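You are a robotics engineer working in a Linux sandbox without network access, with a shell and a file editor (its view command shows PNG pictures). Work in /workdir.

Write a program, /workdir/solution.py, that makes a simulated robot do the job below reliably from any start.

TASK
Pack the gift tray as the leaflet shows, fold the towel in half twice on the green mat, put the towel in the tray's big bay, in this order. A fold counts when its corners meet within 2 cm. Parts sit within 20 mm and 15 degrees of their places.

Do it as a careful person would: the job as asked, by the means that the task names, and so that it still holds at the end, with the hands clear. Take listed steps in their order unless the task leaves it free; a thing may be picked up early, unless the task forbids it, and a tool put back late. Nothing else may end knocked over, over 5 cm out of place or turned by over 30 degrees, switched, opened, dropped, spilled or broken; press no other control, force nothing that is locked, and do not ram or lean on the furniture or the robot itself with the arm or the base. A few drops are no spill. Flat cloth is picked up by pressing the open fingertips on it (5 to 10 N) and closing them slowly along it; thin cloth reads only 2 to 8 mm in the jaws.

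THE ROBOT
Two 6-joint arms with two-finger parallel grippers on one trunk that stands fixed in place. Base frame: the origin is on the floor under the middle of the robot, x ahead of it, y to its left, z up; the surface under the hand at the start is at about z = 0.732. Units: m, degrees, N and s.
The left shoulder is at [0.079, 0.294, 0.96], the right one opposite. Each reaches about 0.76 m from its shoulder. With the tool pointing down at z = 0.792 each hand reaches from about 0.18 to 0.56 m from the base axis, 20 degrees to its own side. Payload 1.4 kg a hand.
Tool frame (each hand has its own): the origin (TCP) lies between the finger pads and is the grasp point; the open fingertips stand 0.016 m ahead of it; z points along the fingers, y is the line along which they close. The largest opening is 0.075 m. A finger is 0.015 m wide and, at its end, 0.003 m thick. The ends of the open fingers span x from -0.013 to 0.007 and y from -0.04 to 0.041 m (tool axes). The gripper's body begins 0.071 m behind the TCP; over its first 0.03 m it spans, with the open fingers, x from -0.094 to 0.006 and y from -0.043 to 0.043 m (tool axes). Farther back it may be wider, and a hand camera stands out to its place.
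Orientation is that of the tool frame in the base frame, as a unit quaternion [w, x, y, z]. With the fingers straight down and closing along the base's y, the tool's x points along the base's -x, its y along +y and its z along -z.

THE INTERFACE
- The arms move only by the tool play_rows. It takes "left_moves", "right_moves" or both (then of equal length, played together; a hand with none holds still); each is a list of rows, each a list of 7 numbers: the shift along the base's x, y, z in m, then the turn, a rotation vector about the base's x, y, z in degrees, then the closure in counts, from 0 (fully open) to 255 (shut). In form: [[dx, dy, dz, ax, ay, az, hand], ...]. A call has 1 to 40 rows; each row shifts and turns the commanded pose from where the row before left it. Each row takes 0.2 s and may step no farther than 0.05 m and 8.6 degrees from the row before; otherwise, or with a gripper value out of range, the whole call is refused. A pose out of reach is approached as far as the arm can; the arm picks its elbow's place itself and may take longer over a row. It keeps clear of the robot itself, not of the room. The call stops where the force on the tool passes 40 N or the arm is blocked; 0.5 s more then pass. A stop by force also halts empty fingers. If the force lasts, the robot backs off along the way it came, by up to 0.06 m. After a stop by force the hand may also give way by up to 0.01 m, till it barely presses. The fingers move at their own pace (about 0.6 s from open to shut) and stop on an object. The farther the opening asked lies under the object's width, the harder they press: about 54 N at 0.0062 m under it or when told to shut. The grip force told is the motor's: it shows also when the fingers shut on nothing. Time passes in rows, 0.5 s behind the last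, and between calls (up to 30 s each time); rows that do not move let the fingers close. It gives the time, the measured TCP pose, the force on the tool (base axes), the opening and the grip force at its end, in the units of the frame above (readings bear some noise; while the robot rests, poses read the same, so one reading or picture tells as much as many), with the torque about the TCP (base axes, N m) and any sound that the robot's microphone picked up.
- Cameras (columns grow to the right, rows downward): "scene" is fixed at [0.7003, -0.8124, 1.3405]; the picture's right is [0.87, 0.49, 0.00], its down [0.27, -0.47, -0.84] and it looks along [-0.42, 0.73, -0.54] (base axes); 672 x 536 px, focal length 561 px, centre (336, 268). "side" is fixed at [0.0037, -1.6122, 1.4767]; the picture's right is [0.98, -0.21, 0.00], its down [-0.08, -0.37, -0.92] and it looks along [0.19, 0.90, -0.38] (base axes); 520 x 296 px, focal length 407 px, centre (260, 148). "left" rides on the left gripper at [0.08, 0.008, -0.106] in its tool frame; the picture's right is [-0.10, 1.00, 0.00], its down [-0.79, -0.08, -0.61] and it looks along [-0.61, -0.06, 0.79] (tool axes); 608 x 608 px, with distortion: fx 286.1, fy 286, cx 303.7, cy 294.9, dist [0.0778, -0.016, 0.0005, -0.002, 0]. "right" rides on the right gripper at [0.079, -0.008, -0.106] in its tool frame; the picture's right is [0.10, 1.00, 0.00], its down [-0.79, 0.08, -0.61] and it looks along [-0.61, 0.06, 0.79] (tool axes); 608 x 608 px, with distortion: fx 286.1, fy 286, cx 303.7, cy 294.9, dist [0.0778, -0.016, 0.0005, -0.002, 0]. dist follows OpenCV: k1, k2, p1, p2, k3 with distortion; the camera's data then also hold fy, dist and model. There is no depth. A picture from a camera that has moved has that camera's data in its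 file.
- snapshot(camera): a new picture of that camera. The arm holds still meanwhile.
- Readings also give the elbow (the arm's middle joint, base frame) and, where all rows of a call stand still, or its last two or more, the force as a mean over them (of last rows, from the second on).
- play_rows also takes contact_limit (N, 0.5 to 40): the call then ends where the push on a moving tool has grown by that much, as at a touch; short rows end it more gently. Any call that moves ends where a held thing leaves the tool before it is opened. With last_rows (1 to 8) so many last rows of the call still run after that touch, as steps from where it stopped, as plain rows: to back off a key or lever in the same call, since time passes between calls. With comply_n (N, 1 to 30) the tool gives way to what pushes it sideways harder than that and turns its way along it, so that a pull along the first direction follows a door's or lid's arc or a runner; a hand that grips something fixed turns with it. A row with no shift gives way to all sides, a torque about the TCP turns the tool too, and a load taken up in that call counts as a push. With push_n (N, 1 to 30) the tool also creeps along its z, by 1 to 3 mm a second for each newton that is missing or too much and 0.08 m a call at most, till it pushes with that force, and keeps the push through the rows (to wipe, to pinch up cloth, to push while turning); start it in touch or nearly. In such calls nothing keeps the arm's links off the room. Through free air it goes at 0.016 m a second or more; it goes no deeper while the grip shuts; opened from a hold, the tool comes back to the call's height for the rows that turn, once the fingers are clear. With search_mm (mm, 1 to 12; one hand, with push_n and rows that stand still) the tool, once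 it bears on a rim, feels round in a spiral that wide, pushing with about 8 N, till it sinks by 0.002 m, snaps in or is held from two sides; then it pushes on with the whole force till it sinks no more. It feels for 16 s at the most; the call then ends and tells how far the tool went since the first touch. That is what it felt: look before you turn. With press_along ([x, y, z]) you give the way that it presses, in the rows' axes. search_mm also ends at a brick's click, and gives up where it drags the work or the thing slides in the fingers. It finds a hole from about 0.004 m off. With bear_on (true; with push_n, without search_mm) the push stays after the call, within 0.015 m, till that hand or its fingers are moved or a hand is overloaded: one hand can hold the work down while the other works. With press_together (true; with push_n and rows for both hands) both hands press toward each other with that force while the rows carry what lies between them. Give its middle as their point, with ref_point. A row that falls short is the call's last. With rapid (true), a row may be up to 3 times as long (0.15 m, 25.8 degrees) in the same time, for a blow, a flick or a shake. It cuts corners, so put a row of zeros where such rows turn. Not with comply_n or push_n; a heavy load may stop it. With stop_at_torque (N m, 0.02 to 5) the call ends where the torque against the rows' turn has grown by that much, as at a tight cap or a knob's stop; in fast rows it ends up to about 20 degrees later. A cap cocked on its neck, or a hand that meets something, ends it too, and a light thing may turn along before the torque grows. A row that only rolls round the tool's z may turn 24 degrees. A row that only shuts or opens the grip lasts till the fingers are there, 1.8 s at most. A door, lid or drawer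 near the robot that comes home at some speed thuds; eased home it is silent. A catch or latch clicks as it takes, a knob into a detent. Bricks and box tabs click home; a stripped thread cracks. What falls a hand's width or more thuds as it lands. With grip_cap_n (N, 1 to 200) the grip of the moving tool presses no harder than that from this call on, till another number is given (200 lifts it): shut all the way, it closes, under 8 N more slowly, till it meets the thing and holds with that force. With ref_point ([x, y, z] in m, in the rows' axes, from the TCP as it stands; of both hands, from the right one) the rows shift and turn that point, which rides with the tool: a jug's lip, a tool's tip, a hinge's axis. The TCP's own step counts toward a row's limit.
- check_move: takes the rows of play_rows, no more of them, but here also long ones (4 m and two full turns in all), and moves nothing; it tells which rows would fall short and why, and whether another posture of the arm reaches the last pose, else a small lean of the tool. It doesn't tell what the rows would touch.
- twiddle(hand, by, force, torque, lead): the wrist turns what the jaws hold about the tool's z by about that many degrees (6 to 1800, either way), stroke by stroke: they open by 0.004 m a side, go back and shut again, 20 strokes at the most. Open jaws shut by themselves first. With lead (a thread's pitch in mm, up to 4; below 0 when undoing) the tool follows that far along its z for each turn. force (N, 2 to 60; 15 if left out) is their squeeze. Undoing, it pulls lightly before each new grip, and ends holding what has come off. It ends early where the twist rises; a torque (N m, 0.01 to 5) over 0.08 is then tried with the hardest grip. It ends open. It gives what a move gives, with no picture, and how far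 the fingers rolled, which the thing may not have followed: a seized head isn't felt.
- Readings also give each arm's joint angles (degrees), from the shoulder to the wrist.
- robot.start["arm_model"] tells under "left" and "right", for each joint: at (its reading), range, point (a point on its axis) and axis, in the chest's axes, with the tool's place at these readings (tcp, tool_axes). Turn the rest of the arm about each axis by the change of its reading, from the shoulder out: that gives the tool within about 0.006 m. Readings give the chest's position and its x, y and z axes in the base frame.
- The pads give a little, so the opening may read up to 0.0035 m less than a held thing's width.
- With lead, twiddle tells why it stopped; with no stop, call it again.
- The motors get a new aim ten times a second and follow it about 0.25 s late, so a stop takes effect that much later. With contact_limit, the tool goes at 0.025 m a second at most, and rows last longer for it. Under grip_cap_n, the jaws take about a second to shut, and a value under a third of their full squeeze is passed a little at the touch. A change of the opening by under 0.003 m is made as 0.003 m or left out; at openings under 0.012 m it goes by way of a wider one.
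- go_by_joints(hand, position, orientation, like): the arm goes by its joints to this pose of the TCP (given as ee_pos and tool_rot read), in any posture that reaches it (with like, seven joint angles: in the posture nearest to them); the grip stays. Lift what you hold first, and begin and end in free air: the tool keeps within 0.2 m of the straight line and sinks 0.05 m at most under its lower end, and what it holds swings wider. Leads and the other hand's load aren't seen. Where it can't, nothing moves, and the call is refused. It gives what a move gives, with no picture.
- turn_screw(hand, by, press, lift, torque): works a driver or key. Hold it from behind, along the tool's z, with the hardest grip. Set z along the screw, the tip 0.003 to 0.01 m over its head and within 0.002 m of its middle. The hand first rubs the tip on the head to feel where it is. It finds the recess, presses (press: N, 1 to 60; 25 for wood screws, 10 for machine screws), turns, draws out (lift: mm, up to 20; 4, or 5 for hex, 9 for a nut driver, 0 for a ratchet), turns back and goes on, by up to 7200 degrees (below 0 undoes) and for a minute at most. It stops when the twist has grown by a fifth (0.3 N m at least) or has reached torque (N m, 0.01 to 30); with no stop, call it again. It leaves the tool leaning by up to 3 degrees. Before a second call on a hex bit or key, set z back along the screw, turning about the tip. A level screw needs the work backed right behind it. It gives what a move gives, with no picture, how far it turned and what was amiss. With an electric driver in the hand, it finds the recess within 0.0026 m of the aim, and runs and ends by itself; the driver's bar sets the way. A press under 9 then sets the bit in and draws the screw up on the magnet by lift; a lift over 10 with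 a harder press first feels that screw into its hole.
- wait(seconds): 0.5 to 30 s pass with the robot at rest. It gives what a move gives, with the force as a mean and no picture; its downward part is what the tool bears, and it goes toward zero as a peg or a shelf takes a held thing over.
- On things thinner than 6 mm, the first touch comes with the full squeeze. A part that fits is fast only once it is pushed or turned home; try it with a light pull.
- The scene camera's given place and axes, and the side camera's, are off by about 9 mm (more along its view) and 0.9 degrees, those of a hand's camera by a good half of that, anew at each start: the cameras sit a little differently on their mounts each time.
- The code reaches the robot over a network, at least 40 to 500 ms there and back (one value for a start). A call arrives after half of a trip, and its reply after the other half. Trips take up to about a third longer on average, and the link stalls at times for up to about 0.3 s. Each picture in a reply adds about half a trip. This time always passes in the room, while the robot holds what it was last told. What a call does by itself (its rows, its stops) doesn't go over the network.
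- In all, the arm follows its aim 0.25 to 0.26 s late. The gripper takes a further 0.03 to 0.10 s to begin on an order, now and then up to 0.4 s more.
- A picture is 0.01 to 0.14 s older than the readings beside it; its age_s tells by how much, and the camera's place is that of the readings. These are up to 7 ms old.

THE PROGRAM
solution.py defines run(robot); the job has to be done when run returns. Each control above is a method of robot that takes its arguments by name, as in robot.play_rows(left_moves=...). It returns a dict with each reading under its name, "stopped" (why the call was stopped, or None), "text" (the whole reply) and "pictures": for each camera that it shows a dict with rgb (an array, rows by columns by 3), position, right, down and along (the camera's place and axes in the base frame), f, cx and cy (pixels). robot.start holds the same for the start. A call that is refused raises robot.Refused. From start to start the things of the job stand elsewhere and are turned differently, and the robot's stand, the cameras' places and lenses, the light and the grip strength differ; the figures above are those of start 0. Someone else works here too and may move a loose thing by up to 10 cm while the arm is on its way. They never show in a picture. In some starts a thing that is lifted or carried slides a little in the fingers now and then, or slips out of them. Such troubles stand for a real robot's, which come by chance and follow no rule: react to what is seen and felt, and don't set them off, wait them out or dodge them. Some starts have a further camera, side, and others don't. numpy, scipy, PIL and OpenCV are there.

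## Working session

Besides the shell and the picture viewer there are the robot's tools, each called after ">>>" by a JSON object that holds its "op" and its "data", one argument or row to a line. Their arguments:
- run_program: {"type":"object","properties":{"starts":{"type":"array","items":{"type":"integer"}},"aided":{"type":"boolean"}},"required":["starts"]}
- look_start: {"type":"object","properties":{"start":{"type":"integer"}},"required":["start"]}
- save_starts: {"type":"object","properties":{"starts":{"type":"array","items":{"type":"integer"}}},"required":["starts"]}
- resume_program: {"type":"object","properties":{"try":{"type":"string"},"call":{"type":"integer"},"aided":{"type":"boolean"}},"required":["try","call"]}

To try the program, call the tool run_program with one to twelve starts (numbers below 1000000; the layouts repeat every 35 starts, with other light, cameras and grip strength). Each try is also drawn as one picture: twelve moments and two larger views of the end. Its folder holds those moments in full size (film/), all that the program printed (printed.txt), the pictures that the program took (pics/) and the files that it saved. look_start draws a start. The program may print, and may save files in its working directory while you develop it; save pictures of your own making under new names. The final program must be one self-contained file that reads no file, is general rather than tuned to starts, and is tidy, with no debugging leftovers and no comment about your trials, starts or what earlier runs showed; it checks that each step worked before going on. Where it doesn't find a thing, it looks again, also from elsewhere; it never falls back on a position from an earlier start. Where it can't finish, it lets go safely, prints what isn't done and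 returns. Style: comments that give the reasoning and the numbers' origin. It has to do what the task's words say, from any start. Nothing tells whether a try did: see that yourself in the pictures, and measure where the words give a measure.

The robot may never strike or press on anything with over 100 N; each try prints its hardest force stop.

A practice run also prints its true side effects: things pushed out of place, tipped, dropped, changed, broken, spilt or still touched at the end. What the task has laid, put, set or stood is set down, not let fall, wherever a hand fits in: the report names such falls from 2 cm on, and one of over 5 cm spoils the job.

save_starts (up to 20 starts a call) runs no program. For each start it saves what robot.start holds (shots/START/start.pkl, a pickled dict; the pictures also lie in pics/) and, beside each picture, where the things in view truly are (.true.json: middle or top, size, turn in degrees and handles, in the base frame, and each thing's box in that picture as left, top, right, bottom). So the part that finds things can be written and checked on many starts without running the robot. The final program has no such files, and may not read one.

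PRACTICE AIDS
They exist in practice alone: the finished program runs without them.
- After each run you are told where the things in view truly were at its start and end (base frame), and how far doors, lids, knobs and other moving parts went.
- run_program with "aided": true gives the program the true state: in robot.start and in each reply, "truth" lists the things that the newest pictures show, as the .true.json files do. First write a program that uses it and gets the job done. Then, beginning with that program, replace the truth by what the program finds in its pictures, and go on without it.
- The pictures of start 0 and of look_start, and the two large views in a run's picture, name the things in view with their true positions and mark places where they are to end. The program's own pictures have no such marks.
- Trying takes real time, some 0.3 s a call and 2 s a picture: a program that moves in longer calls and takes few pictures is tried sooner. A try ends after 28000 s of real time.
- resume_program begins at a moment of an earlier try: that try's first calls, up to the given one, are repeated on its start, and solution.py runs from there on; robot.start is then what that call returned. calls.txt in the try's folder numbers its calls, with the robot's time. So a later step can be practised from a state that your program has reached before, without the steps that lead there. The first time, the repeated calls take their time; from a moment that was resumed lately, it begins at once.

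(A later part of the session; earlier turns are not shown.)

```bash
cd /workdir; cat src/g_sight.py; cat src/j_pack.py
```

```text
# ---------------------------------------------------------------------------------------------
# Finding the parts in pictures
# ---------------------------------------------------------------------------------------------

# Each material's colour after white balance, as (red - green, green - blue) in shares of the
# brightness: a line from its purest to its most washed-out look, and how far off it may be.
COLOURS = {"table": ((0.33, -0.012), (0.015, 0.012), 0), "mat": ((-0.13, 0.09), (-0.06, 0.045), 0),
           "cloth": ((-0.078, -0.073), (-0.05, -0.045), 0), "stripe": ((-0.05, -0.045), (0.003, 0.01), 0),
           "wood": ((0.17, 0.17), (0.06, 0.10), 0), "grey": ((0.0, 0.005), (0.02, 0.035), 0),
           "foam": ((-0.12, -0.13), (-0.088, -0.086), 0.09),
           "soap": ((0.03, 0.058), (-0.015, -0.005), 0.04), "label": ((-0.09, -0.083), (0.005, 0.02), 0.06),
           "red": ((0.60, -0.01), (0.38, -0.015), 0.16), "bristles": ((0.45, 0.0), (0.025, 0.057), 0.04),
           "yellow": ((0.10, 0.35), (0.075, 0.24), 0.09), "cap": ((0.012, 0.032), (0.005, 0.018), 0.04)}
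COLOUR_STEP = 0.015      # a colour nearer to one material by this much counts fully for it

# Large things are drawn from many points, as some of these may lie behind the camera.
TABLE_CLOUD = box_surface((-0.2, -0.8, -0.02), (0.49, 0.493, TABLE_Z - MAT_Z), 0.03)
MAT_CLOUD = box_surface((*-MAT_HALF, -0.002), (*MAT_HALF, 0.001), 0.02)
TRAY_CLOUDS = [box_surface(corners.min(0), corners.max(0), 0.02) for corners in TRAY_SOLIDS]


def colour_distance(hues, name):
    a, b = np.array(COLOURS[name][:2], np.float32)
    along = np.clip((hues - a) @ (b - a) / ((b - a) @ (b - a)), 0, 1)
    return np.linalg.norm(hues - a - along[..., None] * (b - a), axis=-1)


class Solid:
    """A convex body that shows some of the materials; with none given, it may show anything."""

    def __init__(self, points, *materials):
        self.points, self.materials = points, materials
        self.faces = spatial.ConvexHull(points).equations

    def may_hide(self, eye, points):
        """It cannot if it is flat, or if one of its faces has the eye and the points outside."""
        core = points.mean(0) + 0.8 * (points - points.mean(0))      # their place is not exact
        heights = np.vstack([eye, core]) @ self.faces[:, :3].T + self.faces[:, 3]
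        return self.points[:, 2].max() > TOWEL_Z + 0.002 and not (heights > -0.003).all(0).any()


class Screen:
    """A view cast onto a plane through the scene: there, straight edges are straight again."""

    def __init__(self, view, frame, half, cell):
        self.grid = Grid(-np.ones(2) * half, np.ones(2) * half + cell / 2, cell)
        self.camera, self.to_plane = view.camera[:3, 3], inverse(frame)
        self.eye = carry(self.to_plane, self.camera)
        pixels = view.project(self.grid.points @ frame[:3, :2].T + frame[:3, 3])
        self.hues = -np.diff(sample(view.shares, pixels), axis=-1)
        self.clear = sample(view.clear.astype(np.float32), pixels) > 0.9

    def blank(self):
        return np.zeros(self.grid.shape, np.uint8)

    def paint(self, image, points, value):
        local = carry(self.to_plane, points) - self.eye
        local = local[local[:, 2] < -0.01]
        if len(local) > 2:
            flat = self.eye[:2] - local[:, :2] * self.eye[2] / local[:, 2:]
            fill_hull(image, (flat - self.grid.low)[:, ::-1] / self.grid.cell, value)

    def weigh(self, part, solids, frame=None):
        """Per colour of the part, how far each cell speaks for it (+1) or for its background (-1).

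        The solids are listed from back to front. Cells where one may hide the part count nothing.
        """
        behind, hidden = self.blank(), self.blank()
        for k, solid in enumerate(solids):
            hides = (not solid.materials if frame is None
                     else solid.may_hide(self.camera, carry(frame, part.surface)))
            self.paint(hidden if hides else behind, solid.points, k + 1)
        kinds = [("grey",)] + [solid.materials or ("grey",) for solid in solids]
        background = np.ones(self.grid.shape, np.float32)
        for name in {name for k in np.unique(behind) for name in kinds[k]}:
            cells = np.array([name in kind for kind in kinds])[behind]
            background[cells] = np.minimum(background[cells], colour_distance(self.hues[cells], name))
        self.clear &= hidden == 0
        # A colour that is neither's, as of a side lit by its surroundings, counts hardly at all.
        lowest = np.interp(background, (0.025, 0.05), (-1, -0.1))
        self.evidence = []
        for name in part.colours:
            lead = np.minimum(background, COLOURS[name][2]) - colour_distance(self.hues, name)
            self.evidence.append(np.float32(self.clear * np.clip(lead / COLOUR_STEP, lowest, 1)))
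        return self

    def masks(self, part, frame):
        """The cells that each colour of the part would cover."""
        labels = self.blank()
        pieces = sorted(zip(part.solids(frame), part.pieces),
                        key=lambda piece: -np.linalg.norm(piece[0].mean(0) - self.camera))
        for corners, (colour, _) in pieces:
            self.paint(labels, corners, part.colours.index(colour) + 1)
        return [labels == k + 1 for k in range(len(part.colours))]

    def score(self, part, frame):
        """The evidence under the part's silhouette, as an area."""
        return sum(evidence[mask].sum() for evidence, mask in
                   zip(self.evidence, self.masks(part, frame))) * self.grid.cell ** 2

    def areas(self, part, frame):
        """The area of the part's silhouette that is in sight, and its whole area."""
        covered = np.any(self.masks(part, frame), axis=0)
        return np.array([(covered & self.clear).sum(), covered.sum()]) * self.grid.cell ** 2


def facing_screen(view, part, frame, solids):
    middle = carry(frame, part.middle)
    towards = unit(view.camera[:3, 3] - middle)
    across = unit(np.cross(view.camera[:3, 1], towards))
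    return Screen(view, pose(middle, np.c_[across, np.cross(towards, across), towards]),
                  1.2 * part.radius + 0.02, part.radius / 90).weigh(part, solids, frame)


def polish(part, frame, screens, axes, spreads):
    """The pose with the most evidence near this one, found by ever smaller steps.

    `spreads` tell how far the part may plausibly have shifted along (m) and turned about (degrees)
    each of the axes, which pass through its middle; 0 where it cannot have. Returns the pose and
    its score.
    """
    middle = carry(frame, part.middle)
    spreads = np.array(spreads, float)
    free = np.flatnonzero(spreads)
    units = np.r_[np.ones(3), np.ones(3) * math.degrees(1 / part.radius)]

    def moved(change):
        turn = rotation(axes @ change[3:])
        return pose(middle + axes @ change[:3] - turn @ middle, turn) @ frame

    @functools.lru_cache(maxsize=None)
    def merit(change):
        # Straying by a spread costs as much as missing a strip of 0.5 mm along the part.
        strain = np.sum((np.array(change)[free] / spreads[free]) ** 2) * 0.001 * part.radius
        return sum(screen.score(part, moved(np.array(change))) for screen in screens) - strain

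    singles = [sign * np.eye(6)[k] * units for k in free for sign in (1, -1)]
    pairs = [a + b for a, b in itertools.combinations(singles, 2) if not a @ b]
    best = np.zeros(6)
    for size in (0.004, 0.002, 0.001, 0.0005):
        for _ in range(12):
            before = best
            for steps in (singles, pairs):
                for step in steps if best is before else []:
                    best = max(best, np.round(best + size * step, 6), key=lambda change: merit(tuple(change)))
            if best is before:
                break
    return moved(best), merit(tuple(best))


def likely_spots(part, views, middle, reach, solids):
    """Where around `middle`, and at its height, the views agree on the part's colours; best first."""
    screens = [Screen(view, pose(middle), reach, 0.005).weigh(part, solids) for view in views]
    evidence = sum(np.max(screen.evidence, axis=0) for screen in screens)
    evidence = cv2.GaussianBlur(evidence, (0, 0), part.radius / 4 / 0.005)
    peaks = (evidence == cv2.dilate(evidence, disc(int(part.radius / 0.005)))) & (evidence > 0.1)
    spots = screens[0].grid.points[peaks][np.argsort(-evidence[peaks])]
    return [middle + np.r_[spot, 0] for spot in spots]


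def sweep(part, views, frames, solids):
    """Shift each of some poses, which share their middle, to its best place nearby.

    On a level screen a shift of the part just shifts its silhouette, so one correlation tries all
    shifts. Returns the best of them.
    """
    cell = part.radius / 25
    steps = int((0.015 + part.radius / 3) / cell)
    level = pose(carry(frames[0], part.middle))
    half = (int((part.radius + 0.04) / cell) + steps) * cell
    screens = [Screen(view, level, half, cell).weigh(part, solids, frames[0]) for view in views]
    results = []
    for frame in frames:
        scores = sum(cv2.matchTemplate(evidence, mask[steps:-steps, steps:-steps].astype(np.float32), cv2.TM_CCORR)
                     * screen.eye[2] / np.linalg.norm(screen.eye)      # a slanted view is drawn out
                     for screen in screens for evidence, mask in zip(screen.evidence, screen.masks(part, frame)))
        best = np.unravel_index(scores.argmax(), scores.shape)
        results.append((shifted(frame, np.r_[(np.array(best) - steps) * cell, 0]), scores[best]))
    return max(results, key=lambda result: result[1])[0]


# The words on the slides' heels as strokes (mm, to the right and up from the word's middle).
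WORDS = {"left slide": [[(-13, 3.6), (-13, -3.4), (-8, -3.4)],
                        [(-1, 3.4), (-6, 3.4), (-6, -3.4), (-0.7, -3.4)], [(-6, 0), (-1.3, 0)],
                        [(6.5, 3.4), (1.8, 3.4), (1.8, -3.6)], [(1.8, -0.2), (6.3, -0.2)],
                        [(8, 3.4), (14.2, 3.4)], [(11.2, 3.4), (11.2, -3.6)]],
         "right slide": [[(-13.6, -3), (-13.6, 2.7), (-10.8, 2.7), (-9.7, 1.3), (-10.8, -0.2), (-13.6, -0.2)],
                         [(-11.3, -0.2), (-9.5, -3)], [(-7.2, 3), (-7.2, -3)],
                         [(0, 1.7), (-2, 2.8), (-4, 2), (-4.7, 0), (-4, -2.2), (-2, -2.8), (0.2, -2),
                          (0.2, -0.3), (-2, -0.3)],
                         [(2.7, 3), (2.7, -3)], [(7, 3), (7, -3)], [(2.7, 0), (7, 0)],
                         [(9, 2.7), (14, 2.7)], [(11.4, 2.7), (11.4, -3)]]}
WORD_MIDDLE = np.array([-0.073, 0.0, 0.016])      # in the slide's frame


def read_heel(view, frame):
    """How well the heel of a slide in this pose correlates with each of the two words."""
    def fine_detail(image):
        return cv2.GaussianBlur(image, (0, 0), 1.5) - cv2.GaussianBlur(image, (0, 0), 6)

    down, right = np.mgrid[-44:44, -80:80] * 0.00025       # 4 cells to the mm, 6 mm to spare
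    pixels = view.project(carry(frame, WORD_MIDDLE - np.dstack([down, right, 0 * down])))
    heel = fine_detail(np.log(sample(view.brightness, pixels) + 1))
    scores = []
    for strokes in WORDS.values():
        word = np.ones(heel.shape, np.float32)
        cv2.polylines(word, [np.int32(np.multiply(stroke, (4, -4)) + (80.5, 44.5)) for stroke in strokes], False, 0, 5)
        scores.append(cv2.matchTemplate(heel, fine_detail(word)[24:-24, 24:-24], cv2.TM_CCOEFF_NORMED).max())
    return np.array(scores)


# ---------------------------------------------------------------------------------------------
# Packing the parts
# ---------------------------------------------------------------------------------------------

FOAM_SQUEEZED = 0.54      # the full grip squeezes a foam slide to this share of its width


class Slip(Exception):
    """The part has left the jaws."""


class Move:
    """One part taken up and set down by one hand, with a look before every step."""

    def __init__(self, scene, part, plan):
        self.scene, self.arms, self.part, self.plan, self.hand = scene, scene.arms, part, plan, plan.hand
        self.grip, self.width = part.grips[plan.grip], part.width(plan.grip)
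        self.held = inverse(self.grip)          # the part's pose in the tool frame
        self.squeezed = self.width * (FOAM_SQUEEZED if part.soft else 1.0)
        self.into_tray = scene.in_tray(plan.goal)
        self.planned_tray = self.arms.calibration.tray

    def goal(self):
        """The tool's pose for setting the part down; a place in the tray moves with the tray."""
        goal = self.plan.goal
        if self.into_tray:
            goal = self.arms.calibration.tray @ inverse(self.planned_tray) @ goal
        return goal @ inverse(self.held)

    def grasp(self):
        """Take the part, if it still lies as planned; tells whether the jaws hold it."""
        arms, scene, hand, part = self.arms, self.scene, self.hand, self.part
        planned = part.pose
        scene.go(hand, scene.overhead(hand, planned @ self.grip), self.plan.opening)
        for height in (HOVER / 2, 0.0):
            if not scene.recheck(part, [scene.look(hand)]) or not part.is_near(planned, 0.008, 6):
                return False
            goal = shifted(part.pose @ self.grip, height * UP)
            # The first stroke must get near; else the fingers have landed on something.
            if arms.move({hand: [goal]}, pace=0.25) or gap(arms.tool(hand), goal)[0] > 0.012:
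                return False
            arms.settle(hand, goal, pace=0.2, tries=2)
        if gap(arms.tool(hand), goal)[0] > 0.005:
            return False
        if not part.soft:
            arms.grip([hand], self.width - 0.002, rows=3)      # slowly, so as not to knock it
        for _ in range(3):
            if not arms.grip([hand], 0.0, rows=2):
                break
        return -0.008 < arms.opening[hand] - self.squeezed < 0.015

    def check(self, stopped=None):
        if self.arms.opening[self.hand] < self.squeezed / 2:
            raise Slip()
        return stopped

    def look(self):
        """See how the part sits in the jaws."""
        self.check()
        self.held = self.scene.in_hand(self.part, self.held, self.scene.look(self.hand))

    def carry(self):
        arms, hand = self.arms, self.hand
        start = arms.tool(hand)
        self.check(arms.move({hand: [shifted(start, CARRY_LIFTS[0] * UP)]}, pace=0.25))
        self.look()
        path = self.scene.carry_path(hand, start, self.goal(), carry(self.held, self.part.surface),
                                     arms.opening[hand], self.scene.space(without=self.part))
        self.check(arms.move({hand: [arms.calibration.true_tool(hand, path[0])]}, pace=0.3))
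        self.check(arms.follow({hand: path}, pace=0.5))

    def set_down(self):
        arms, hand = self.arms, self.hand
        self.look()
        goal = self.goal()
        above = shifted(goal, (arms.tool(hand)[2, 3] - goal[2, 3]) * UP)
        self.check(arms.settle(hand, above, pace=0.3))
        self.check(arms.move({hand: [shifted(goal, 0.008 * UP)]}, pace=0.2))
        self.check(arms.settle(hand, shifted(goal, -0.001 * UP), pace=0.15, tries=2))
        self.look()
        if self.part.name == "brush" and self.into_tray:
            arms.settle(hand, shifted(goal, 0.007 * arms.calibration.tray[:3, 1]), pace=0.1)

    def withdraw(self, opening):
        self.arms.grip([self.hand], min(opening, OPEN), rows=2)
        self.scene.rise(self.hand, HOVER)

    def run(self):
        arms, hand, part = self.arms, self.hand, self.part
        if not self.grasp():
            if arms.tool(hand)[2, 3] < SAFE_Z - 0.01:
                self.withdraw(self.plan.opening)
            return
        try:
            self.carry()
            self.set_down()
        except Slip:
            part.pose, part.hint = None, arms.tool(hand)[:3, 3]
            self.scene.rise(hand, HOVER)
            return
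        part.pose = arms.tool(hand) @ self.held
        self.withdraw(self.width + RELEASE_SPARE + 0.002)
        self.scene.recheck(part, [self.scene.look(hand)])


def pack(scene, part):
    for _ in range(8):
        if part.pose is None:
            scene.search(part)
        if scene.is_packed(part):
            return
        plan = scene.next_move(part)
        if plan is None:
            raise Trouble(f"no hand can take the {part.name}")
        Move(scene, part, plan).run()
    raise Trouble(f"the {part.name} did not get to its place")
```

```bash
cd /workdir; cat src/h_scene.py src/i_plan.py
```

```text
# ---------------------------------------------------------------------------------------------
# Keeping track of the parts
# ---------------------------------------------------------------------------------------------

Match = collections.namedtuple("Match", "score pose quality seen")
# How far (m, degrees) a part may plausibly be from where it is expected, along and about x, y, z.
STANDING = (0.02, 0.02, 0, 0, 0, 20)
LEANING = (0.02, 0.02, 0.01, 15, 15, 20)
IN_JAWS = (0.008, 0.001, 0.008, 1.5, 8, 1.5)      # in tool axes: it slides and turns between the pads
GOOD_MATCH = 0.2         # mean evidence under a silhouette: about 0.3 to 1 on the part, under 0 beside it
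SAFE_Z = 0.835           # with the TCP this high, the fingertips clear the tallest part
SIGHT_LINE = rot_y(-15)[:, 2]       # in tool axes: from the camera, well clear of the fingertips


class Scene:
    """Where things are, and how to look at them."""

    def __init__(self, arms):
        self.arms = arms
        self.parts = make_parts()
        self.surroundings, self.stripes = [], []

    def fixtures(self):
        calibration = self.arms.calibration
        solids = [carry(calibration.tray, corners) for corners in TRAY_SOLIDS]
        solids.append(carry(calibration.mat, box_corners((*-MAT_HALF, -0.002), (*MAT_HALF, 0))))
        solids.append(carry(calibration.mat, box_corners((*-TOWEL_HALF, 0), (*TOWEL_HALF, TOWEL_Z - MAT_Z))))
        return solids

    def others(self, part):
        return [other for other in self.parts if other is not part and other.pose is not None]

    def space(self, without=None):
        parts = [corners for part in self.others(without) for corners in part.solids()]
        return Space(self.fixtures() + parts + self.surroundings + ROBOT_SOLIDS)

    def backdrop(self, without=None):
        """What the cameras see around a part, from back to front."""
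        calibration = self.arms.calibration
        solids = [Solid(carry(calibration.mat, TABLE_CLOUD), "table")]
        solids += [Solid(carry(calibration.mat, MAT_CLOUD), "mat", "cloth")]
        solids += [Solid(points, "mat", "cloth", "stripe") for points in self.stripes]
        solids += [Solid(carry(calibration.tray, cloud), "wood") for cloud in TRAY_CLOUDS]
        solids += [Solid(corners) for corners in self.surroundings[:1]]      # the leaflet shows the parts too
        for part in self.others(without):
            solids += [Solid(corners, colour) for corners, (colour, _) in zip(part.solids(), part.pieces)]
        return solids

    def in_tray(self, frame):
        return (np.abs(carry(inverse(self.arms.calibration.tray), frame[:3, 3])[:2]) < TRAY_HALF).all()

    def is_packed(self, part):
        """Within 13 mm and 10 degrees of its place: the task's 20 and 15, less the eyes' error."""
        place = self.arms.calibration.tray @ flat_pose(*part.place, 0, part.turns[0])
        return (part.pose is not None and part.is_near(place, 0.013, 10)
                and abs(part.pose[2, 3] - TRAY_FLOOR_Z) < 0.006)

    def rested(self, part, frame):
        """This pose, lowered or raised till the part stands on what is under its middle."""
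        on_mat = np.abs(carry(inverse(self.arms.calibration.mat) @ frame, part.middle)[:2])
        ground = (TRAY_FLOOR_Z if self.in_tray(frame) else TOWEL_Z if (on_mat < TOWEL_HALF).all()
                  else MAT_Z if (on_mat < MAT_HALF).all() else TABLE_Z)
        return shifted(frame, (ground - carry(frame, part.corners)[:, 2].min()) * UP)

    # ---- Taking pictures

    def go(self, hand, joints, opening=OPEN):
        """Take one hand to these joint angles, the other having got out of its way."""
        space = self.space()
        for other in HANDS:
            if other != hand:
                self.arms.travel(other, PARKED[other], space)
        self.arms.travel(hand, joints, space, opening)

    def look(self, hand):
        """A picture. It refines the calibration and shows whether the tray has been pushed."""
        calibration = self.arms.calibration
        view, before = self.arms.picture(hand), calibration.tray
        packed = [part for part in self.others(None) if self.in_tray(part.pose)]
        for shift, turn, tolerances in ((1, 0.2, (3, 2, 1, 1)), (30, 5, COARSE_TO_FINE)):
            calibration.loosen_tray(shift, turn)
            misses = calibration.refine([view], tolerances)[1]
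            if len(misses) < 100 or np.median(misses) < 2.5:
                break
        for part in packed:
            part.pose = calibration.tray @ inverse(before) @ part.pose
        return view

    def look_at(self, target, distance=0.24, unlike=None):
        """A picture of a point from well above it; if possible from another side than a given view."""
        arms, space, options = self.arms, self.space(), []
        for hand, heading, tilt in itertools.product(HANDS, range(0, 360, 20), (-15, 0, 15, 30)):
            axes = tool_axes(heading, tilt)
            ray = axes @ SIGHT_LINE
            tool = pose(target - distance * ray - axes @ nominal_mount(hand)[:3, 3], axes)
            joints = arms.calibration.rough_joints(hand, tool)
            if joint_room(joints) > 4 and tool[2, 3] > SAFE_Z:
                cost = 20 / joint_room(joints) + (joints[5] / 70) ** 2 + ((tilt - 5) / 25) ** 2
                cost += np.abs(joints - arms.joints[hand]).max() / 100
                if unlike is not None:
                    cost -= 8 * min(np.linalg.norm(ray - unit(target - unlike.camera[:3, 3])), 0.8)
                options.append((cost, hand, joints, target - np.linspace(0.1, distance)[:, None] * ray))
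        for _, hand, joints, sight in sorted(options, key=lambda option: option[0]):
            if (space.headroom(sight, 0.0) > 0 and arms.headroom(hand, joints, space, 0.015, OPEN) > 0.015
                    and arms.route(hand, joints, space, OPEN) is not None):
                self.go(hand, joints)
                return self.look(hand)
        return None

    # ---- Finding parts in them

    def match(self, part, frame, views, solids, spreads=STANDING, axes=np.eye(3)):
        """The pose near this one that fits the views best, and how well it does."""
        for _ in range(3):
            screens = [facing_screen(view, part, frame, solids) for view in views]
            before, (frame, score) = frame, polish(part, frame, screens, axes, spreads)
            if gap(before, frame)[0] < 0.008:
                break
        areas = np.array([screen.areas(part, frame) for screen in screens]) + 1e-9
        return Match(score, frame, score / areas[:, 0].sum(), (areas[:, 0] / areas[:, 1]).max())

    def in_jaws(self, part, held, squeeze, view):
        """Match a held part, expected at `held` in the tool frame and squeezed to this share."""
        squeezed = view.tool @ np.diag([1, squeeze, 1, 1]) @ held
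        match = self.match(part, squeezed, [view], self.backdrop(part), IN_JAWS, view.tool[:3, :3])
        return match._replace(pose=inverse(view.tool) @ match.pose @ np.linalg.inv(squeezed) @ view.tool @ held)

    def match_anyhow(self, part, views, spot, solids, attitudes):
        """The best match near a spot, with the part turned in any way about the vertical."""
        matches = []
        for attitude in attitudes:
            turns = [rot_z(yaw) @ attitude for yaw in range(0, 360, 10)]
            frames = [self.rested(part, pose(spot - turn @ part.middle, turn)) for turn in turns]
            best = sweep(part, views, frames, solids)
            matches.append(self.match(part, self.rested(part, best), views, solids))
        # Fallen over is the less likely, so it has to fit better by a twentieth.
        return max(matches, key=lambda match: match.score * (1.05 if match.pose[2, 2] > 0.9 else 1))

    def find(self, part, views, around, reach, attitudes=(np.eye(3),)):
        """The best match within reach of a point; None if there is no good one."""
        solids, matches = self.backdrop(part), []
        middle = np.r_[around[:2], TABLE_Z + part.middle[2]]
        for spot in likely_spots(part, views, middle, reach, solids)[:3]:
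            near = [view for view in sorted(views, key=lambda view: -view.shows(spot))[:4] if view.shows(spot)]
            if near:
                matches.append(self.match_anyhow(part, near, spot, solids, attitudes))
        matches = [match for match in matches if match.quality > GOOD_MATCH and match.seen > 0.4]
        return max(matches, key=lambda match: match.quality, default=None)

    def examine(self, part, spot):
        """Look at a spot from two sides; tells whether the part is there, however it lies."""
        first = self.look_at(spot)
        views = [view for view in (first, first and self.look_at(spot, unlike=first)) if view]
        flat = views and self.find(part, views, spot, 0.04, [np.eye(3)] + part.topples)
        if not flat:
            return False
        leaning = self.match(part, flat.pose, views, self.backdrop(part), LEANING)
        raised = carry(leaning.pose, part.middle)[2] - carry(flat.pose, part.middle)[2]
        leans = raised > 0.004 and leaning.score > 1.03 * flat.score
        part.pose = leaning.pose if leans else flat.pose
        return True

    def search(self, part):
        """Look for a part in more and more places, beginning where it was last."""
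        calibration = self.arms.calibration
        spots = [carry(calibration.mat, (x, y, 0.015))
                 for y in (0.41, 0.27, 0.08, -0.12, -0.33, -0.52) for x in (-0.08, 0.08, 0.24 if y > 0.2 else 0)]
        if part.hint is not None:
            spots.sort(key=lambda spot: np.linalg.norm(spot - part.hint))
            spots.insert(0, np.r_[part.hint[:2], spots[0][2]])
        for spot in spots:
            view = self.look_at(spot, 0.28)
            match = view and self.find(part, [view], spot, 0.16, [np.eye(3)] + part.topples)
            if match and self.examine(part, carry(match.pose, part.middle)):
                if part.hint is not None and np.linalg.norm(carry(part.pose, part.middle) - part.hint) < 0.01:
                    part.false_alarms += 1
                return
        raise Trouble(f"the {part.name} was not found")

    def recheck(self, part, view):
        """Update a part from a close view. Tells whether it and its neighbours are still there."""
        match = self.match(part, part.pose, [view], self.backdrop(part))
        if match.quality < GOOD_MATCH or gap(part.pose, match.pose)[0] > 0.015:
            part.lose()
            return False
        part.pose = match.pose
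        for other in self.others(part):
            middle = carry(other.pose, other.middle)
            if other.false_alarms < 2 and view.shows(middle) > 3 and gap(other.pose, part.pose)[0] < 0.2:
                match = self.match(other, other.pose, [view], self.backdrop(other))
                if match.seen > 0.6 and (match.quality < GOOD_MATCH or gap(other.pose, match.pose)[0] > 0.015):
                    other.lose()
                    return False
        return True

    def tell_slides_apart(self, views):
        """Read LEFT and RIGHT on the heels, from nearer if need be, and name the slides by that."""
        slides, lead = self.parts[:2], 0.0
        for attempt in range(3):
            for slide, sign in zip(slides, (1, -1)):
                heel = carry(slide.pose, WORD_MIDDLE)
                if attempt:
                    views = [self.look_at(heel, 0.2, views[-1] if attempt > 1 else None) or views[-1]]
                # A word that is there correlates by 0.45 to 0.9, anything else by 0.33 at most.
                scores = [read_heel(view, slide.pose) for view in views if view.shows(heel)]
                lead += sum(sign * (left - right) for left, right in scores if max(left, right) > 0.45)
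            if abs(lead) > 0.4:
                break
        if abs(lead) < 0.2:
            raise Trouble("the left slide cannot be told from the right one")
        if lead < 0:
            slides[0].pose, slides[1].pose = slides[1].pose, slides[0].pose

    def explore(self):
        """Calibrate, and find everything. The parts are expected to the left of the mat."""
        views = survey(self.arms)
        calibration = self.arms.calibration
        self.surroundings = find_surroundings(views, calibration)
        self.stripes = find_stripes(views, calibration)
        for part in sorted(self.parts, key=lambda part: -part.radius):      # large ones hide small ones
            match = self.find(part, views, carry(calibration.mat, (0.08, 0.28, 0)), 0.28)
            if match and match.quality > 0.55:
                part.pose = match.pose
            else:
                part.hint = match and carry(match.pose, part.middle)
                self.search(part)
        self.tell_slides_apart(views)


# ---------------------------------------------------------------------------------------------
# Planning how a part is moved
# ---------------------------------------------------------------------------------------------

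HOVER = 0.060            # above the grip: the fingers are clear and the camera has the part in view
RELEASE_SPARE = 0.004    # the jaws open this much wider than the part to let it go
# How much wider than the part the jaws open to take it, the margin kept to its neighbours, and
# what settling for less costs.
APPROACHES = ((0.020, 0.006, 0.0), (0.014, 0.003, 1.5), (0.009, 0.002, 4.0), (0.006, 0.0, 7.0))
CARRY_LIFTS = (0.025, 0.045, 0.075, 0.095, 0.12)     # lowest first: what slips should not fall far
RELAY_COST = 3.0

Plan = collections.namedtuple("Plan", "cost hand grip opening goal")


class Planner:
    """The ways in which the arms can move one part, with everything else as it lies now."""

    def __init__(self, scene, part):
        self.scene, self.arms, self.part = scene, scene.arms, part
        self.space = scene.space(without=part)

    def places(self):
        """The poses in the tray that look as the leaflet shows the part, with their costs.

        Where the hand does not fit in, a small part may be let go of askew or a few mm up.
        """
        part, leeway = self.part, [(0, 0, 0, 0)]
        if len(part.turns) == 2:
            leeway += [(x, z, yaw, 3 + 0.5 * (z + abs(yaw)) - 0.2 * x)
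                       for x, z, yaw in itertools.product((0, -3), (0, 3, 7), (0, -5, 5))]
        frames = [self.arms.calibration.tray @ flat_pose(*part.aim + (x * 1e-3, 0), z * 1e-3, turn + yaw)
                  for x, z, yaw, _ in leeway for turn in part.turns]
        return np.array(frames), np.repeat([cost for *_, cost in leeway], len(part.turns)).astype(float)

    def relays(self, attitudes=(np.eye(3),)):
        """Free poses on the towel where one hand can leave the part for the other, with their costs."""
        part, mat = self.part, self.arms.calibration.mat
        frames, costs = [], []
        for attitude, x, y, yaw in itertools.product(attitudes, np.arange(-0.09, 0.1, 0.03),
                                                     np.arange(-0.15, 0.16, 0.05), range(0, 360, 20)):
            frame = pose((x, y, 0), rot_z(yaw) @ attitude)
            if (np.abs(carry(frame, part.surface)[:, :2]) < TOWEL_HALF - 0.012).all():
                frame = self.scene.rested(part, mat @ frame)
                if self.space.headroom(carry(frame, part.surface), 0.015) > -0.001:
                    frames.append(frame)
                    costs.append(5 * math.hypot(x, y))
        return np.reshape(frames, (-1, 4, 4)), np.array(costs)

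    def strain(self, hand, frames, grips):
        """For each frame and grip, how awkward the arm's posture is; infinite if out of reach."""
        tools = frames[:, None] @ grips
        joints = self.arms.calibration.rough_joints(hand, tools)
        room = joint_room(joints)
        tilt = np.degrees(np.arcsin(np.clip(-tools[..., 2, 0], -1, 1)))
        cost = (((tilt - 18) / 20) ** 2 + (joints[..., 5] / 70) ** 2 + (tools[..., 2, 1] / 0.15) ** 2
                + 20 / np.maximum(room, 1))
        return np.where((room > 2) & (tools[..., 2, 2] < -0.4), cost, np.inf)

    def fits(self, hand, tool, opening, margin=0.0):
        """Whether the arm can come down to this pose, the jaws this far open."""
        joints = self.arms.calibration.joints_for(hand, tool)
        return (opening <= OPEN and joint_room(joints) > 1
                and self.arms.headroom(hand, joints, self.space, margin, opening) > 0.001
                and self.arms.above(hand, tool, HOVER) is not None)

    def approach(self, hand, grip):
        """The opening with which this grip can be taken, and its cost; None if it cannot."""
        width = self.part.width(grip)
        for spare, margin, cost in APPROACHES if width < OPEN else ():
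            opening = min(width + spare, OPEN)
            if self.fits(hand, self.part.pose @ self.part.grips[grip], opening, margin):
                return opening, cost + max(0.0, width - 0.061) * 500
        return None

    def carry_path(self, hand, start, goal, load, width):
        """The lowest free way from above one tool pose to above another, as joint angles."""
        base = ARM_BASE[hand] * (1, 1, 0)
        bearings = [math.degrees(math.atan2(tool[1, 3] - base[1], tool[0, 3] - base[0]))
                    for tool in (start, goal)]
        # The arm swings, and seen from it the tool goes in a line, bowed in or out if need be.
        # Swinging first takes the hand away from the wall; swinging last, from the leaflet.
        orders = (((0, 1), (0, 1)), ((0, 0.7), (0.35, 1)), ((0.35, 1), (0, 0.7)))
        for lift in CARRY_LIFTS:
            ends = [self.arms.above(hand, tool, lift) for tool in (start, goal)]
            if ends[0] is None or ends[1] is None:
                break
            ends = [inverse(pose(base, rot_z(bearing))) @ tool for bearing, tool in zip(bearings, ends)]
            count = 6 + int(abs(bearings[1] - bearings[0]) / 2 + len(pose_line(*ends)) / 2)
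            for bow, (swing, line) in itertools.product((0.0, -0.06, 0.06), orders):
                tools = [pose(base, rot_z(np.interp(share, swing, bearings)))
                         @ shifted(blend(*ends, np.interp(share, line, (0, 1))),
                                   (bow * math.sin(math.pi * share), 0, 0))
                         for share in np.linspace(0, 1, count)]
                if (joint_room(self.arms.calibration.rough_joints(hand, np.array(tools))) > 0).all():
                    path = self.arms.reach(hand, tools, room=-1.0)
                    if path is not None and self.arms.is_free(hand, path, self.space, width, load):
                        return path
        return None

    def way(self, hand, start, hold, width, goals, costs):
        """With the part in this hold, the cheapest goal that works out: its index and the path."""
        load = carry(inverse(hold), self.part.surface)
        rows = (row for row in np.argsort(costs)[:20]
                if costs[row] < np.inf and self.fits(hand, goals[row] @ hold, width + RELEASE_SPARE))
        for row in itertools.islice(rows, 2):
            path = self.carry_path(hand, start, goals[row] @ hold, load, width)
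            if path is not None:
                return row, path
        return None

    def plan(self, hand, goals, goal_costs):
        """The cheapest way for one hand to move the part to one of the goals; None if none."""
        part = self.part
        picks = self.strain(hand, part.pose[None], part.grips)[0] + part.grip_costs
        grips = np.flatnonzero(picks < picks.min() + 25)
        if not len(grips) or not len(goals):
            return None
        costs = picks[grips] + self.strain(hand, goals, part.grips[part.holds[grips]]) + goal_costs[:, None]
        best, tries = Plan(np.inf, hand, None, None, None), 0
        for column in np.argsort(costs.min(0)):
            grip, hold = grips[column], part.holds[grips[column]]
            if costs[:, column].min() >= best.cost or tries > 40:
                break
            approach = self.approach(hand, grip)
            if approach:
                totals = costs[:, column] + approach[1]
                tries += totals.min() < best.cost
                way = self.way(hand, part.pose @ part.grips[grip], part.grips[hold], part.width(hold),
                               goals, np.where(totals < best.cost, totals, np.inf))
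                if way:
                    best = Plan(totals[way[0]], hand, grip, approach[0], goals[way[0]])
        return best if best.cost < np.inf else None

    def plan_either(self, goals, costs):
        return min(filter(None, (self.plan(hand, goals, costs) for hand in HANDS)), default=None)

    def good_relays(self):
        """The relays, each with what it would cost the right hand to go on from there into the tray."""
        part, (places, place_costs) = self.part, self.places()
        square = np.flatnonzero(part.grip_costs < 4)
        endings = self.strain("right", places, part.grips[square]) + part.grip_costs[square] + place_costs[:, None]
        grips = {}
        for row, column in zip(*np.unravel_index(np.argsort(endings, axis=None), endings.shape)):
            if len(grips) == 24 or endings[row, column] > min(grips.values(), default=50) + 3:
                break
            grip = square[column]
            if self.fits("right", places[row] @ part.grips[grip], part.width(grip) + RELEASE_SPARE):
                grips.setdefault(grip, endings[row, column])
        relays, costs = self.relays()
        onward = self.strain("right", relays, part.grips[list(grips)]) + list(grips.values())
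        return relays, costs + RELAY_COST + onward.min(1, initial=60)

    def next_move(self):
        """Straight into the tray if the right hand can do that well, else by way of the towel."""
        direct = self.plan("right", *self.places())
        relays, costs = self.good_relays()
        useful = costs < min(direct.cost if direct else np.inf, costs.min(initial=60) + 6)
        plan = min(filter(None, (direct, self.plan_either(relays[useful], costs[useful]))), default=None)
        return plan or self.plan_either(relays, costs)
```

```bash
cd /workdir; cat src/b_calib.py
```

```text
# ---------------------------------------------------------------------------------------------
# Pictures
# ---------------------------------------------------------------------------------------------

def sample(image, pixels):
    """Bilinear values of an image at a two-dimensional array of pixel positions."""
    pixels = pixels.astype(np.float32)
    return cv2.remap(image, pixels[..., 0], pixels[..., 1], cv2.INTER_LINEAR,
                     borderMode=cv2.BORDER_CONSTANT)


def disc(radius):
    return cv2.getStructuringElement(cv2.MORPH_ELLIPSE, (2 * radius + 1, 2 * radius + 1))


def grown(mask, radius):
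    return cv2.dilate(mask.astype(np.uint8), disc(radius)) > 0


def opened(mask, radius):
    return cv2.morphologyEx(mask.astype(np.uint8), cv2.MORPH_OPEN, disc(radius)) > 0


def fill_hull(image, pixels, value):
    hull = cv2.convexHull(np.round(np.clip(pixels, -3e4, 3e4) * 16).astype(np.int32))
    cv2.fillConvexPoly(image, hull, value, cv2.LINE_8, 4)


def outline_points(colours, inside, outside, least_area):
    """Points, to a fraction of a pixel, where a region of one kind borders on another."""
    inside = opened(inside, 1).astype(np.uint8)
    height, width = inside.shape
    steps = np.arange(-4, 4.01, 0.5)
    found = [np.zeros((0, 2))]
    for contour in cv2.findContours(inside, cv2.RETR_LIST, cv2.CHAIN_APPROX_NONE)[0]:
        if cv2.contourArea(contour) < least_area:
            continue
        points = contour[:, 0].astype(float)
        along = unit(np.roll(points, -5, 0) - np.roll(points, 5, 0))
        points, normals = points[::3], np.c_[-along[::3, 1], along[::3, 0]]
        keep = (points.min(1) > 7) & (points[:, 0] < width - 8) & (points[:, 1] < height - 8)
        beside = np.round(points + 5 * normals).astype(int)
        keep[keep] = outside[beside[keep, 1], beside[keep, 0]]
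        points, normals = points[keep], normals[keep]
        if not len(points):
            continue
        # The edge lies where the share of the inner colour along the normal adds up to.
        values = sample(colours, points[:, None] + normals[:, None] * steps[:, None])
        outer = values[:, -2:].mean(1)
        step = values[:, :2].mean(1) - outer
        share = np.einsum("nkc,nc->nk", values - outer[:, None], step)
        share = np.clip(share / ((step ** 2).sum(1)[:, None] + 1e-6), 0, 1)
        found.append(points + normals * (share.sum(1) * 0.5 - 4.25)[:, None])
    return np.vstack(found)


class View:
    """One picture with its lens and its place; for a hand camera also the arm's state."""

    def __init__(self, picture, hand=None, joints=None, slack=None, opening=None):
        self.rgb = picture["rgb"]
        self.height, self.width = self.rgb.shape[:2]
        self.focus = np.array([picture["f"], picture.get("fy", picture["f"])], float)
        self.centre = np.array([picture["cx"], picture["cy"]], float)
        self.distortion = np.array(picture.get("dist", np.zeros(5)), float)
        u, _, v = np.linalg.svd(np.array([picture[k] for k in ("right", "down", "along")]).T)
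        self.camera = pose(picture["position"], u @ v)
        self.hand, self.joints, self.slack, self.opening = hand, joints, slack, opening
        self.tool = None
        self.clear = np.ones((self.height, self.width), bool)    # not hidden by the own hand

    def classify(self, gains):
        """Sort the pixels by colour shares, which shade and exposure leave alone."""
        self.colours = cv2.GaussianBlur(self.rgb.astype(np.float32), (0, 0), 1.0)
        self.colours = self.colours * gains.astype(np.float32) + 4     # 4 calms the dark pixels
        self.brightness = self.colours.sum(2)
        self.shares = self.colours / self.brightness[..., None]
        r, g, b = np.moveaxis(self.shares, 2, 0)
        self.green = (g - r > 0.04) & (g - b > 0.02)
        self.wood = (g - b > 0.075) & (r - g > 0.035) & (g - b < 0.14 + 0.6 * (r - g))
        self.table = (r - g > 0.05) & (g - b < 0.045)
        self.blue = (b - r > 0.07) & (b > g)

    def pixels_of(self, local):
        """Pixels of points in the camera's frame; those behind it land far outside."""
        x, y = np.moveaxis(local[..., :2] / np.maximum(local[..., 2:], 1e-4), -1, 0)
        k1, k2, p1, p2, k3 = self.distortion
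        r2 = np.minimum(x * x + y * y, 2.6)      # the lens model ends at the picture's corners
        radial = 1 + r2 * (k1 + r2 * (k2 + r2 * k3))
        xc, yc = np.clip(x, -1.6, 1.6), np.clip(y, -1.6, 1.6)
        bent = np.stack([x * radial + 2 * p1 * xc * yc + p2 * (r2 + 2 * xc * xc),
                         y * radial + p1 * (r2 + 2 * yc * yc) + 2 * p2 * xc * yc], -1)
        return bent * self.focus + self.centre

    def project(self, points):
        return self.pixels_of((np.asarray(points, float) - self.camera[:3, 3]) @ self.camera[:3, :3])

    def depths(self, points):
        return (np.asarray(points, float) - self.camera[:3, 3]) @ self.camera[:3, 2]

    def shows(self, point):
        """How large things look at this point (1/m); 0 if it is out of sight."""
        column, row = np.round(self.project(point)).astype(int)
        inside = 20 < column < self.width - 20 and 20 < row < self.height - 20
        return 1 / np.linalg.norm(point - self.camera[:3, 3]) if inside and self.clear[row, column] else 0.0

    def rays(self, pixels):
        """Directions through pixels, in the camera's frame, scaled to a depth of 1."""
        pixels = np.asarray(pixels, float).reshape(-1, 2)
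        rays = np.c_[(pixels - self.centre) / self.focus, np.ones(len(pixels))]
        for _ in range(6):
            rays[:, :2] += (pixels - self.pixels_of(rays)) / self.focus / 1.1
        return rays

    def on_plane(self, pixels, z):
        rays = self.rays(pixels) @ self.camera[:3, :3].T
        depth = (z - self.camera[2, 3]) / np.minimum(rays[:, 2:], -1e-3)
        return self.camera[:3, 3] + rays * depth

    def mask_hand(self, mount):
        """Mark what the fingers and the gripper's body hide."""
        hidden = np.zeros((self.height, self.width), np.uint8)
        to_camera = inverse(mount)
        for side in (-1, 1):
            finger = self.pixels_of(carry(to_camera, finger_points(self.opening, side)))
            for first in range(0, len(finger) - 1, 3):
                fill_hull(hidden, finger[first:first + 4].reshape(-1, 2), 1)
        # Everything below the fingers' bases in the picture is the gripper, or of no use.
        edge = [(FINGER_NEAR_X, y, -0.053) for y in np.linspace(-0.11, 0.11, 12)]
        below = np.vstack([self.pixels_of(carry(to_camera, edge)),
                           [(2 * self.width, 2 * self.height), (-self.width, 2 * self.height)]])
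        cv2.fillPoly(hidden, [np.round(below).astype(np.int32)], 1)
        self.clear = ~grown(hidden, 3)

    def fixture_edges(self):
        """Rays along the outlines of the mat and of the tray."""
        table = self.table & self.clear
        mat = outline_points(self.colours, self.green & self.clear, table, 300)
        tray = outline_points(self.colours, self.wood & self.clear,
                              table | (self.green & self.clear), 3000)
        return self.rays(mat), self.rays(tray)


class Grid:
    """A map of the table top as an array with x along its rows and y along its columns."""

    def __init__(self, low, high, cell):
        self.low, self.cell = np.array(low, float), cell
        xs, ys = (np.arange(a, b, cell) for a, b in zip(low, high))
        self.points = np.stack(np.meshgrid(xs, ys, indexing="ij"), -1)
        self.shape = self.points.shape[:2]

    def lookup(self, view, z):
        """The pixel of every cell at height z."""
        return view.project(np.dstack([self.points, np.full(self.shape, z)]))

    def gather(self, views, z, layer):
        """Per cell, the sum over the views of layer(view) where the cell is in sight."""
        return sum(sample((layer(view) * view.clear).astype(np.float32), self.lookup(view, z))
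                   for view in views)

    def index(self, points):
        cells = np.round((np.asarray(points)[..., :2] - self.low) / self.cell).astype(int)
        return (np.clip(cells[..., 0], 0, self.shape[0] - 1),
                np.clip(cells[..., 1], 0, self.shape[1] - 1))

    def local(self, frame):
        """The cells' x and y in a frame that lies flat."""
        return (self.points - frame[:2, 3]) @ frame[:2, :2]


TABLE_GRID = Grid((0.0, -0.95), (1.0, 0.85), 0.005)


def find_rectangle(evidence, half, yaws=range(-88, 92, 4)):
    """The place (x, y, yaw) of a rectangle of known size with most evidence in it, least around."""
    border = 0.025
    reach = int(np.linalg.norm(half + border) / TABLE_GRID.cell) + 1
    offsets = np.stack(np.mgrid[-reach:reach + 1, -reach:reach + 1], -1) * TABLE_GRID.cell
    best = (-math.inf, None)
    for yaw in yaws:
        outside = (np.abs(offsets @ rot_z(yaw)[:2, :2]) - half).max(-1)
        inside, around = outside <= 0, (outside > 0) & (outside <= border)
        score = cv2.filter2D(np.clip(evidence, -1, 1).astype(np.float32), -1,
                             (inside / inside.sum() - around / around.sum() / 2).astype(np.float32),
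                             borderType=cv2.BORDER_CONSTANT)
        cell = np.unravel_index(score.argmax(), score.shape)
        if score[cell] > best[0]:
            best = (score[cell], np.append(TABLE_GRID.points[cell], yaw))
    return best[1]


# ---------------------------------------------------------------------------------------------
# Calibration
# ---------------------------------------------------------------------------------------------

# Per arm: joint offsets (degrees), sag (degrees per N m), turn (degrees) and shift (mm) of its
# base, turn and shift of the camera on its mount. Typical values and spreads of this robot:
OFFSET, SAG, BASE_TURN, BASE_SHIFT = slice(0, 6), slice(6, 12), slice(12, 15), slice(15, 18)
MOUNT_TURN, MOUNT_SHIFT, MOUNT = slice(18, 21), slice(21, 24), slice(18, 24)
ARM_TYPICAL = np.array([0] * 6 + [0, 0.04, 0.1, 0.65, 1.0, 0] + [0, -0.8, 0] + [0] * 9, float)
ARM_SPREAD = np.array([0.8, 1.2, 1.2, 2.5, 2.0, 1.2] + [0.01, 0.08, 0.15, 0.5, 0.6, 0.5]
                      + [0.3, 0.5, 0.3] + [8, 4, 4] + [0.6] * 3 + [5, 5, 9], float)
BACKLASH = np.array([0.12, 0.07, 0.03, 0.02, 0.04, 0.03])    # degrees that a joint trails
JOINT_SCATTER = 0.06    # degrees per joint that this model leaves unexplained
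EDGE_NOISE = 1.2        # px; far above the scatter, as neighbouring edge points err together


def nominal_mount(hand):
    """The hand camera's pose in the tool frame, as the robot's description gives it."""
    side = MIRROR[hand]
    along = unit(np.array([-0.609, 0.060 * side, 0.791]))
    right = unit(np.cross(along, np.cross([0.098 * side, 0.995, 0.0], along)))
    return pose((0.0795, -0.0077 * side, -0.1063), np.c_[right, np.cross(along, right), along])


def moved_mount(hand, change):
    mount = nominal_mount(hand)
    return pose(mount[:3, 3] + change[3:] * 1e-3, rotation(change[:3]) @ mount[:3, :3])


def fit_mount(hand, views):
    """Find the camera on its mount from the outline of the open fingers in its own pictures.

    Averaged over the views, the background is a coloured blur and the fingers stay dark grey.
    Returns the mount's turn and shift, and their covariance.
    """
    view = views[0]
    image = np.mean([3 * v.colours.max(2) - 2 * v.colours.min(2) for v in views], axis=0)
    image = np.log(image).astype(np.float32)
    starts, ends = [], []
    for side in (-1, 1):
        finger = finger_points(OPEN, side)
        # Round the silhouette: up the near outer edge, over the tip, down the far inner edge.
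        line = np.vstack([finger[10::-1, 0], finger[:1, 3], finger[:7, 2]])[::side]
        for a, b in zip(line, line[1:]):
            count = 1 + int(np.linalg.norm(b - a) / 0.002)
            starts += [a + (b - a) * (k + 0.4) / count for k in range(count)]
            ends += [a + (b - a) * (k + 0.6) / count for k in range(count)]

    def outline(change):
        to_camera = inverse(moved_mount(hand, change))
        a, b = (view.pixels_of(carry(to_camera, points)) for points in (starts, ends))
        along = unit(b - a)
        return (a + b) / 2, np.c_[-along[:, 1], along[:, 0]]

    def contrast(shift):
        points, normals = outline(np.r_[0, 0, 0, shift])
        values = sample(image, points[:, None] + normals[:, None] * np.array([[-4], [4]]))
        return np.clip(values[:, 1] - values[:, 0], -0.5, 0.5).mean()

    # The mount is mostly off along the view, so search that way farthest.
    axes = nominal_mount(hand)[:3, :3]
    shifts = itertools.product(np.arange(-15, 16, 2.5), np.arange(-15, 16, 2.5), range(-28, 29, 4))
    change = np.r_[0, 0, 0, max((axes @ shift for shift in shifts), key=contrast)]
    prior = np.diag(ARM_SPREAD[MOUNT] ** -2)
    for reach in (7, 5, 3, 2, 2):
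        points, normals = outline(change)
        steps = np.arange(-reach, reach + 0.01, 0.5)
        rise = np.diff(np.exp(sample(image, points[:, None] + normals[:, None] * steps[:, None])))
        weights = np.maximum(rise - 0.4 * rise.max(1, keepdims=True), 0) + 1e-9
        misses = weights @ (steps[1:] - 0.25) / weights.sum(1)
        slopes = np.array([((outline(change + 0.01 * e)[0] - points) * normals).sum(1) / 0.01
                           for e in np.eye(6)]).T
        trust = 1 / (1 + (2 * misses / reach) ** 2) / 2.0 ** 2
        information = slopes.T @ (slopes * trust[:, None]) + prior
        change = change + np.linalg.solve(information, slopes.T @ (trust * misses) - prior @ change)
    return change, np.linalg.inv(information)


def outline_misses(camera, rays, place, half, heights):
    """By how many pixels rays pass outside the silhouette of an upright box at (x, y, yaw)."""
    rays = rays @ camera[:3, :3].T
    sides = []
    for z in heights:
        depth = (z - camera[2, 3]) / np.minimum(rays[:, 2:], -1e-3)
        local = (camera[:2, 3] + rays[:, :2] * depth - place[:2]) @ rot_z(place[2])[:2, :2]
        sides.append(np.c_[local - half, -local - half] / depth)
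    return 286 * np.min(sides, axis=0).max(1)


class Calibration:
    """What is known of both arms' errors and of where the mat and the tray lie.

    Every picture that shows their outlines refines it, as in a Kalman filter.
    """
    ARM = {"left": slice(0, 24), "right": slice(24, 48)}
    MAT, TRAY = slice(48, 51), slice(51, 54)      # x and y in mm, yaw in degrees

    def __init__(self):
        self.state = np.r_[ARM_TYPICAL, ARM_TYPICAL, np.zeros(6)]
        self.covariance = np.diag(np.r_[ARM_SPREAD, ARM_SPREAD, [40, 40, 8] * 2] ** 2)

    def place(self, which):
        return self.state[which] * (1e-3, 1e-3, 1)

    @property
    def mat(self):
        x, y, yaw = self.place(self.MAT)
        return flat_pose(x, y, MAT_Z, yaw)

    @property
    def tray(self):
        x, y, yaw = self.place(self.TRAY)
        return flat_pose(x, y, TRAY_FLOOR_Z, yaw)

    def reset(self, which, values, covariance):
        self.state[which] = values
        self.covariance[which, :] = self.covariance[:, which] = 0
        self.covariance[which, which] = covariance

    def loosen_tray(self, shift, turn):
        self.covariance[self.TRAY, self.TRAY] += np.diag([shift, shift, turn]) ** 2

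    def set_mount(self, hand, change, covariance):
        first = self.ARM[hand].start
        self.reset(slice(first + MOUNT.start, first + MOUNT.stop), change, covariance)

    def mount(self, hand):
        return moved_mount(hand, self.state[self.ARM[hand]][MOUNT])

    def base(self, hand):
        errors = self.state[self.ARM[hand]]
        turn = rotation(errors[BASE_TURN])
        return pose(ARM_BASE[hand] - turn @ ARM_BASE[hand] + errors[BASE_SHIFT] * 1e-3, turn)

    def joint_errors(self, hand, joints):
        errors = self.state[self.ARM[hand]]
        return errors[OFFSET] + errors[SAG] * gravity_torques(*arm_chain(hand, joints))

    def true_tool(self, hand, joints, slack=0.0):
        """Where the tool truly is at these joint readings."""
        true_joints = joints + self.joint_errors(hand, joints) + slack
        return self.base(hand) @ arm_chain(hand, true_joints)[0]

    def rough_joints(self, hand, tools):
        """For an array of tool poses, the joint readings, leaving out the arm's sag."""
        return solve_arm(hand, inverse(self.base(hand)) @ tools) - self.state[self.ARM[hand]][OFFSET]

    def joints_for(self, hand, tool):
        """The joint readings at which the tool truly has this pose; NaN if it is out of reach."""
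        joints = self.rough_joints(hand, tool)
        if np.isnan(joints).any():
            return joints
        return joints - self.state[self.ARM[hand]][SAG] * gravity_torques(*arm_chain(hand, joints))

    def locate(self, view, scatter=0.0):
        view.tool = self.true_tool(view.hand, view.joints, view.slack + scatter)
        view.camera = view.tool @ self.mount(view.hand)

    def camera_slopes(self, view):
        """How each error of the arm turns (degrees) and shifts (mm) the view's camera."""
        chain = arm_chain(view.hand, view.joints)

        def turns(axes, points):
            return np.c_[axes, np.cross(axes, view.camera[:3, 3] - points) * math.radians(1e3)].T

        def shifts(axes):
            return np.c_[np.zeros((3, 3)), axes].T

        joints, tool = turns(chain[2], chain[1]), view.tool[:3, :3].T
        return np.hstack([joints, joints * gravity_torques(*chain),
                          turns(np.eye(3), ARM_BASE[view.hand]), shifts(np.eye(3)),
                          turns(tool, view.camera[:3, 3]), shifts(tool)])

    def misses(self, view, edges, change=np.zeros(12)):
        """Misses of the mat's and the tray's outline, after a change of camera and places."""
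        camera = pose(view.camera[:3, 3] + change[3:6] * 1e-3,
                      rotation(change[:3]) @ view.camera[:3, :3])
        mat, tray = (self.place(which) + step * (1e-3, 1e-3, 1)
                     for which, step in ((self.MAT, change[6:9]), (self.TRAY, change[9:])))
        return (outline_misses(camera, edges[0], mat, MAT_HALF, [MAT_Z]),
                outline_misses(camera, edges[1], tray, TRAY_HALF, [TABLE_Z, TRAY_TOP_Z]))

    def refine(self, views, tolerances, with_tray=True, expected=None):
        """Fit the state to the outlines in the views, with ever tighter tolerances (px).

        The state is expected to be as it is, unless told otherwise. Returns the remaining misses
        on the mat and on the tray.
        """
        edges = [(mat, tray if with_tray else tray[:0]) for mat, tray in map(View.fixture_edges, views)]
        size = len(self.state)
        estimate = np.r_[self.state, np.zeros(6 * len(views))]
        before = estimate if expected is None else np.r_[expected, estimate[size:]]
        prior = np.eye(len(before)) / JOINT_SCATTER ** 2
        prior[:size, :size] = np.linalg.inv(self.covariance)
        for tolerance in tolerances:
            information, pull = prior.copy(), prior @ (before - estimate)
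            for k, view in enumerate(views):
                own = slice(size + 6 * k, size + 6 * k + 6)
                self.locate(view, estimate[own])
                misses = np.concatenate(self.misses(view, edges[k]))
                slopes = np.array([np.concatenate(self.misses(view, edges[k], 0.01 * e)) - misses
                                   for e in np.eye(12)]).T / 0.01
                trust = 1 / (1 + (misses / tolerance) ** 2) ** 2
                trust /= max(EDGE_NOISE, tolerance / 2) ** 2
                link = np.zeros((12, len(before)))
                link[:6, self.ARM[view.hand]] = self.camera_slopes(view)
                link[:6, own] = link[:6, self.ARM[view.hand]][:, OFFSET]
                link[6:, self.MAT.start:size] = np.eye(6)
                information += link.T @ (slopes.T @ (slopes * trust[:, None])) @ link
                pull -= link.T @ (slopes.T @ (trust * misses))
            estimate = estimate + np.linalg.solve(information, pull)
            self.state = estimate[:size].copy()
        self.covariance = np.linalg.inv(information)[:size, :size]
        for k, view in enumerate(views):
            self.locate(view, estimate[size + 6 * k:size + 6 * k + 6])
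        misses = [self.misses(view, edge) for view, edge in zip(views, edges)]
        return [np.abs(np.concatenate(kind)) for kind in zip(*misses)]
```

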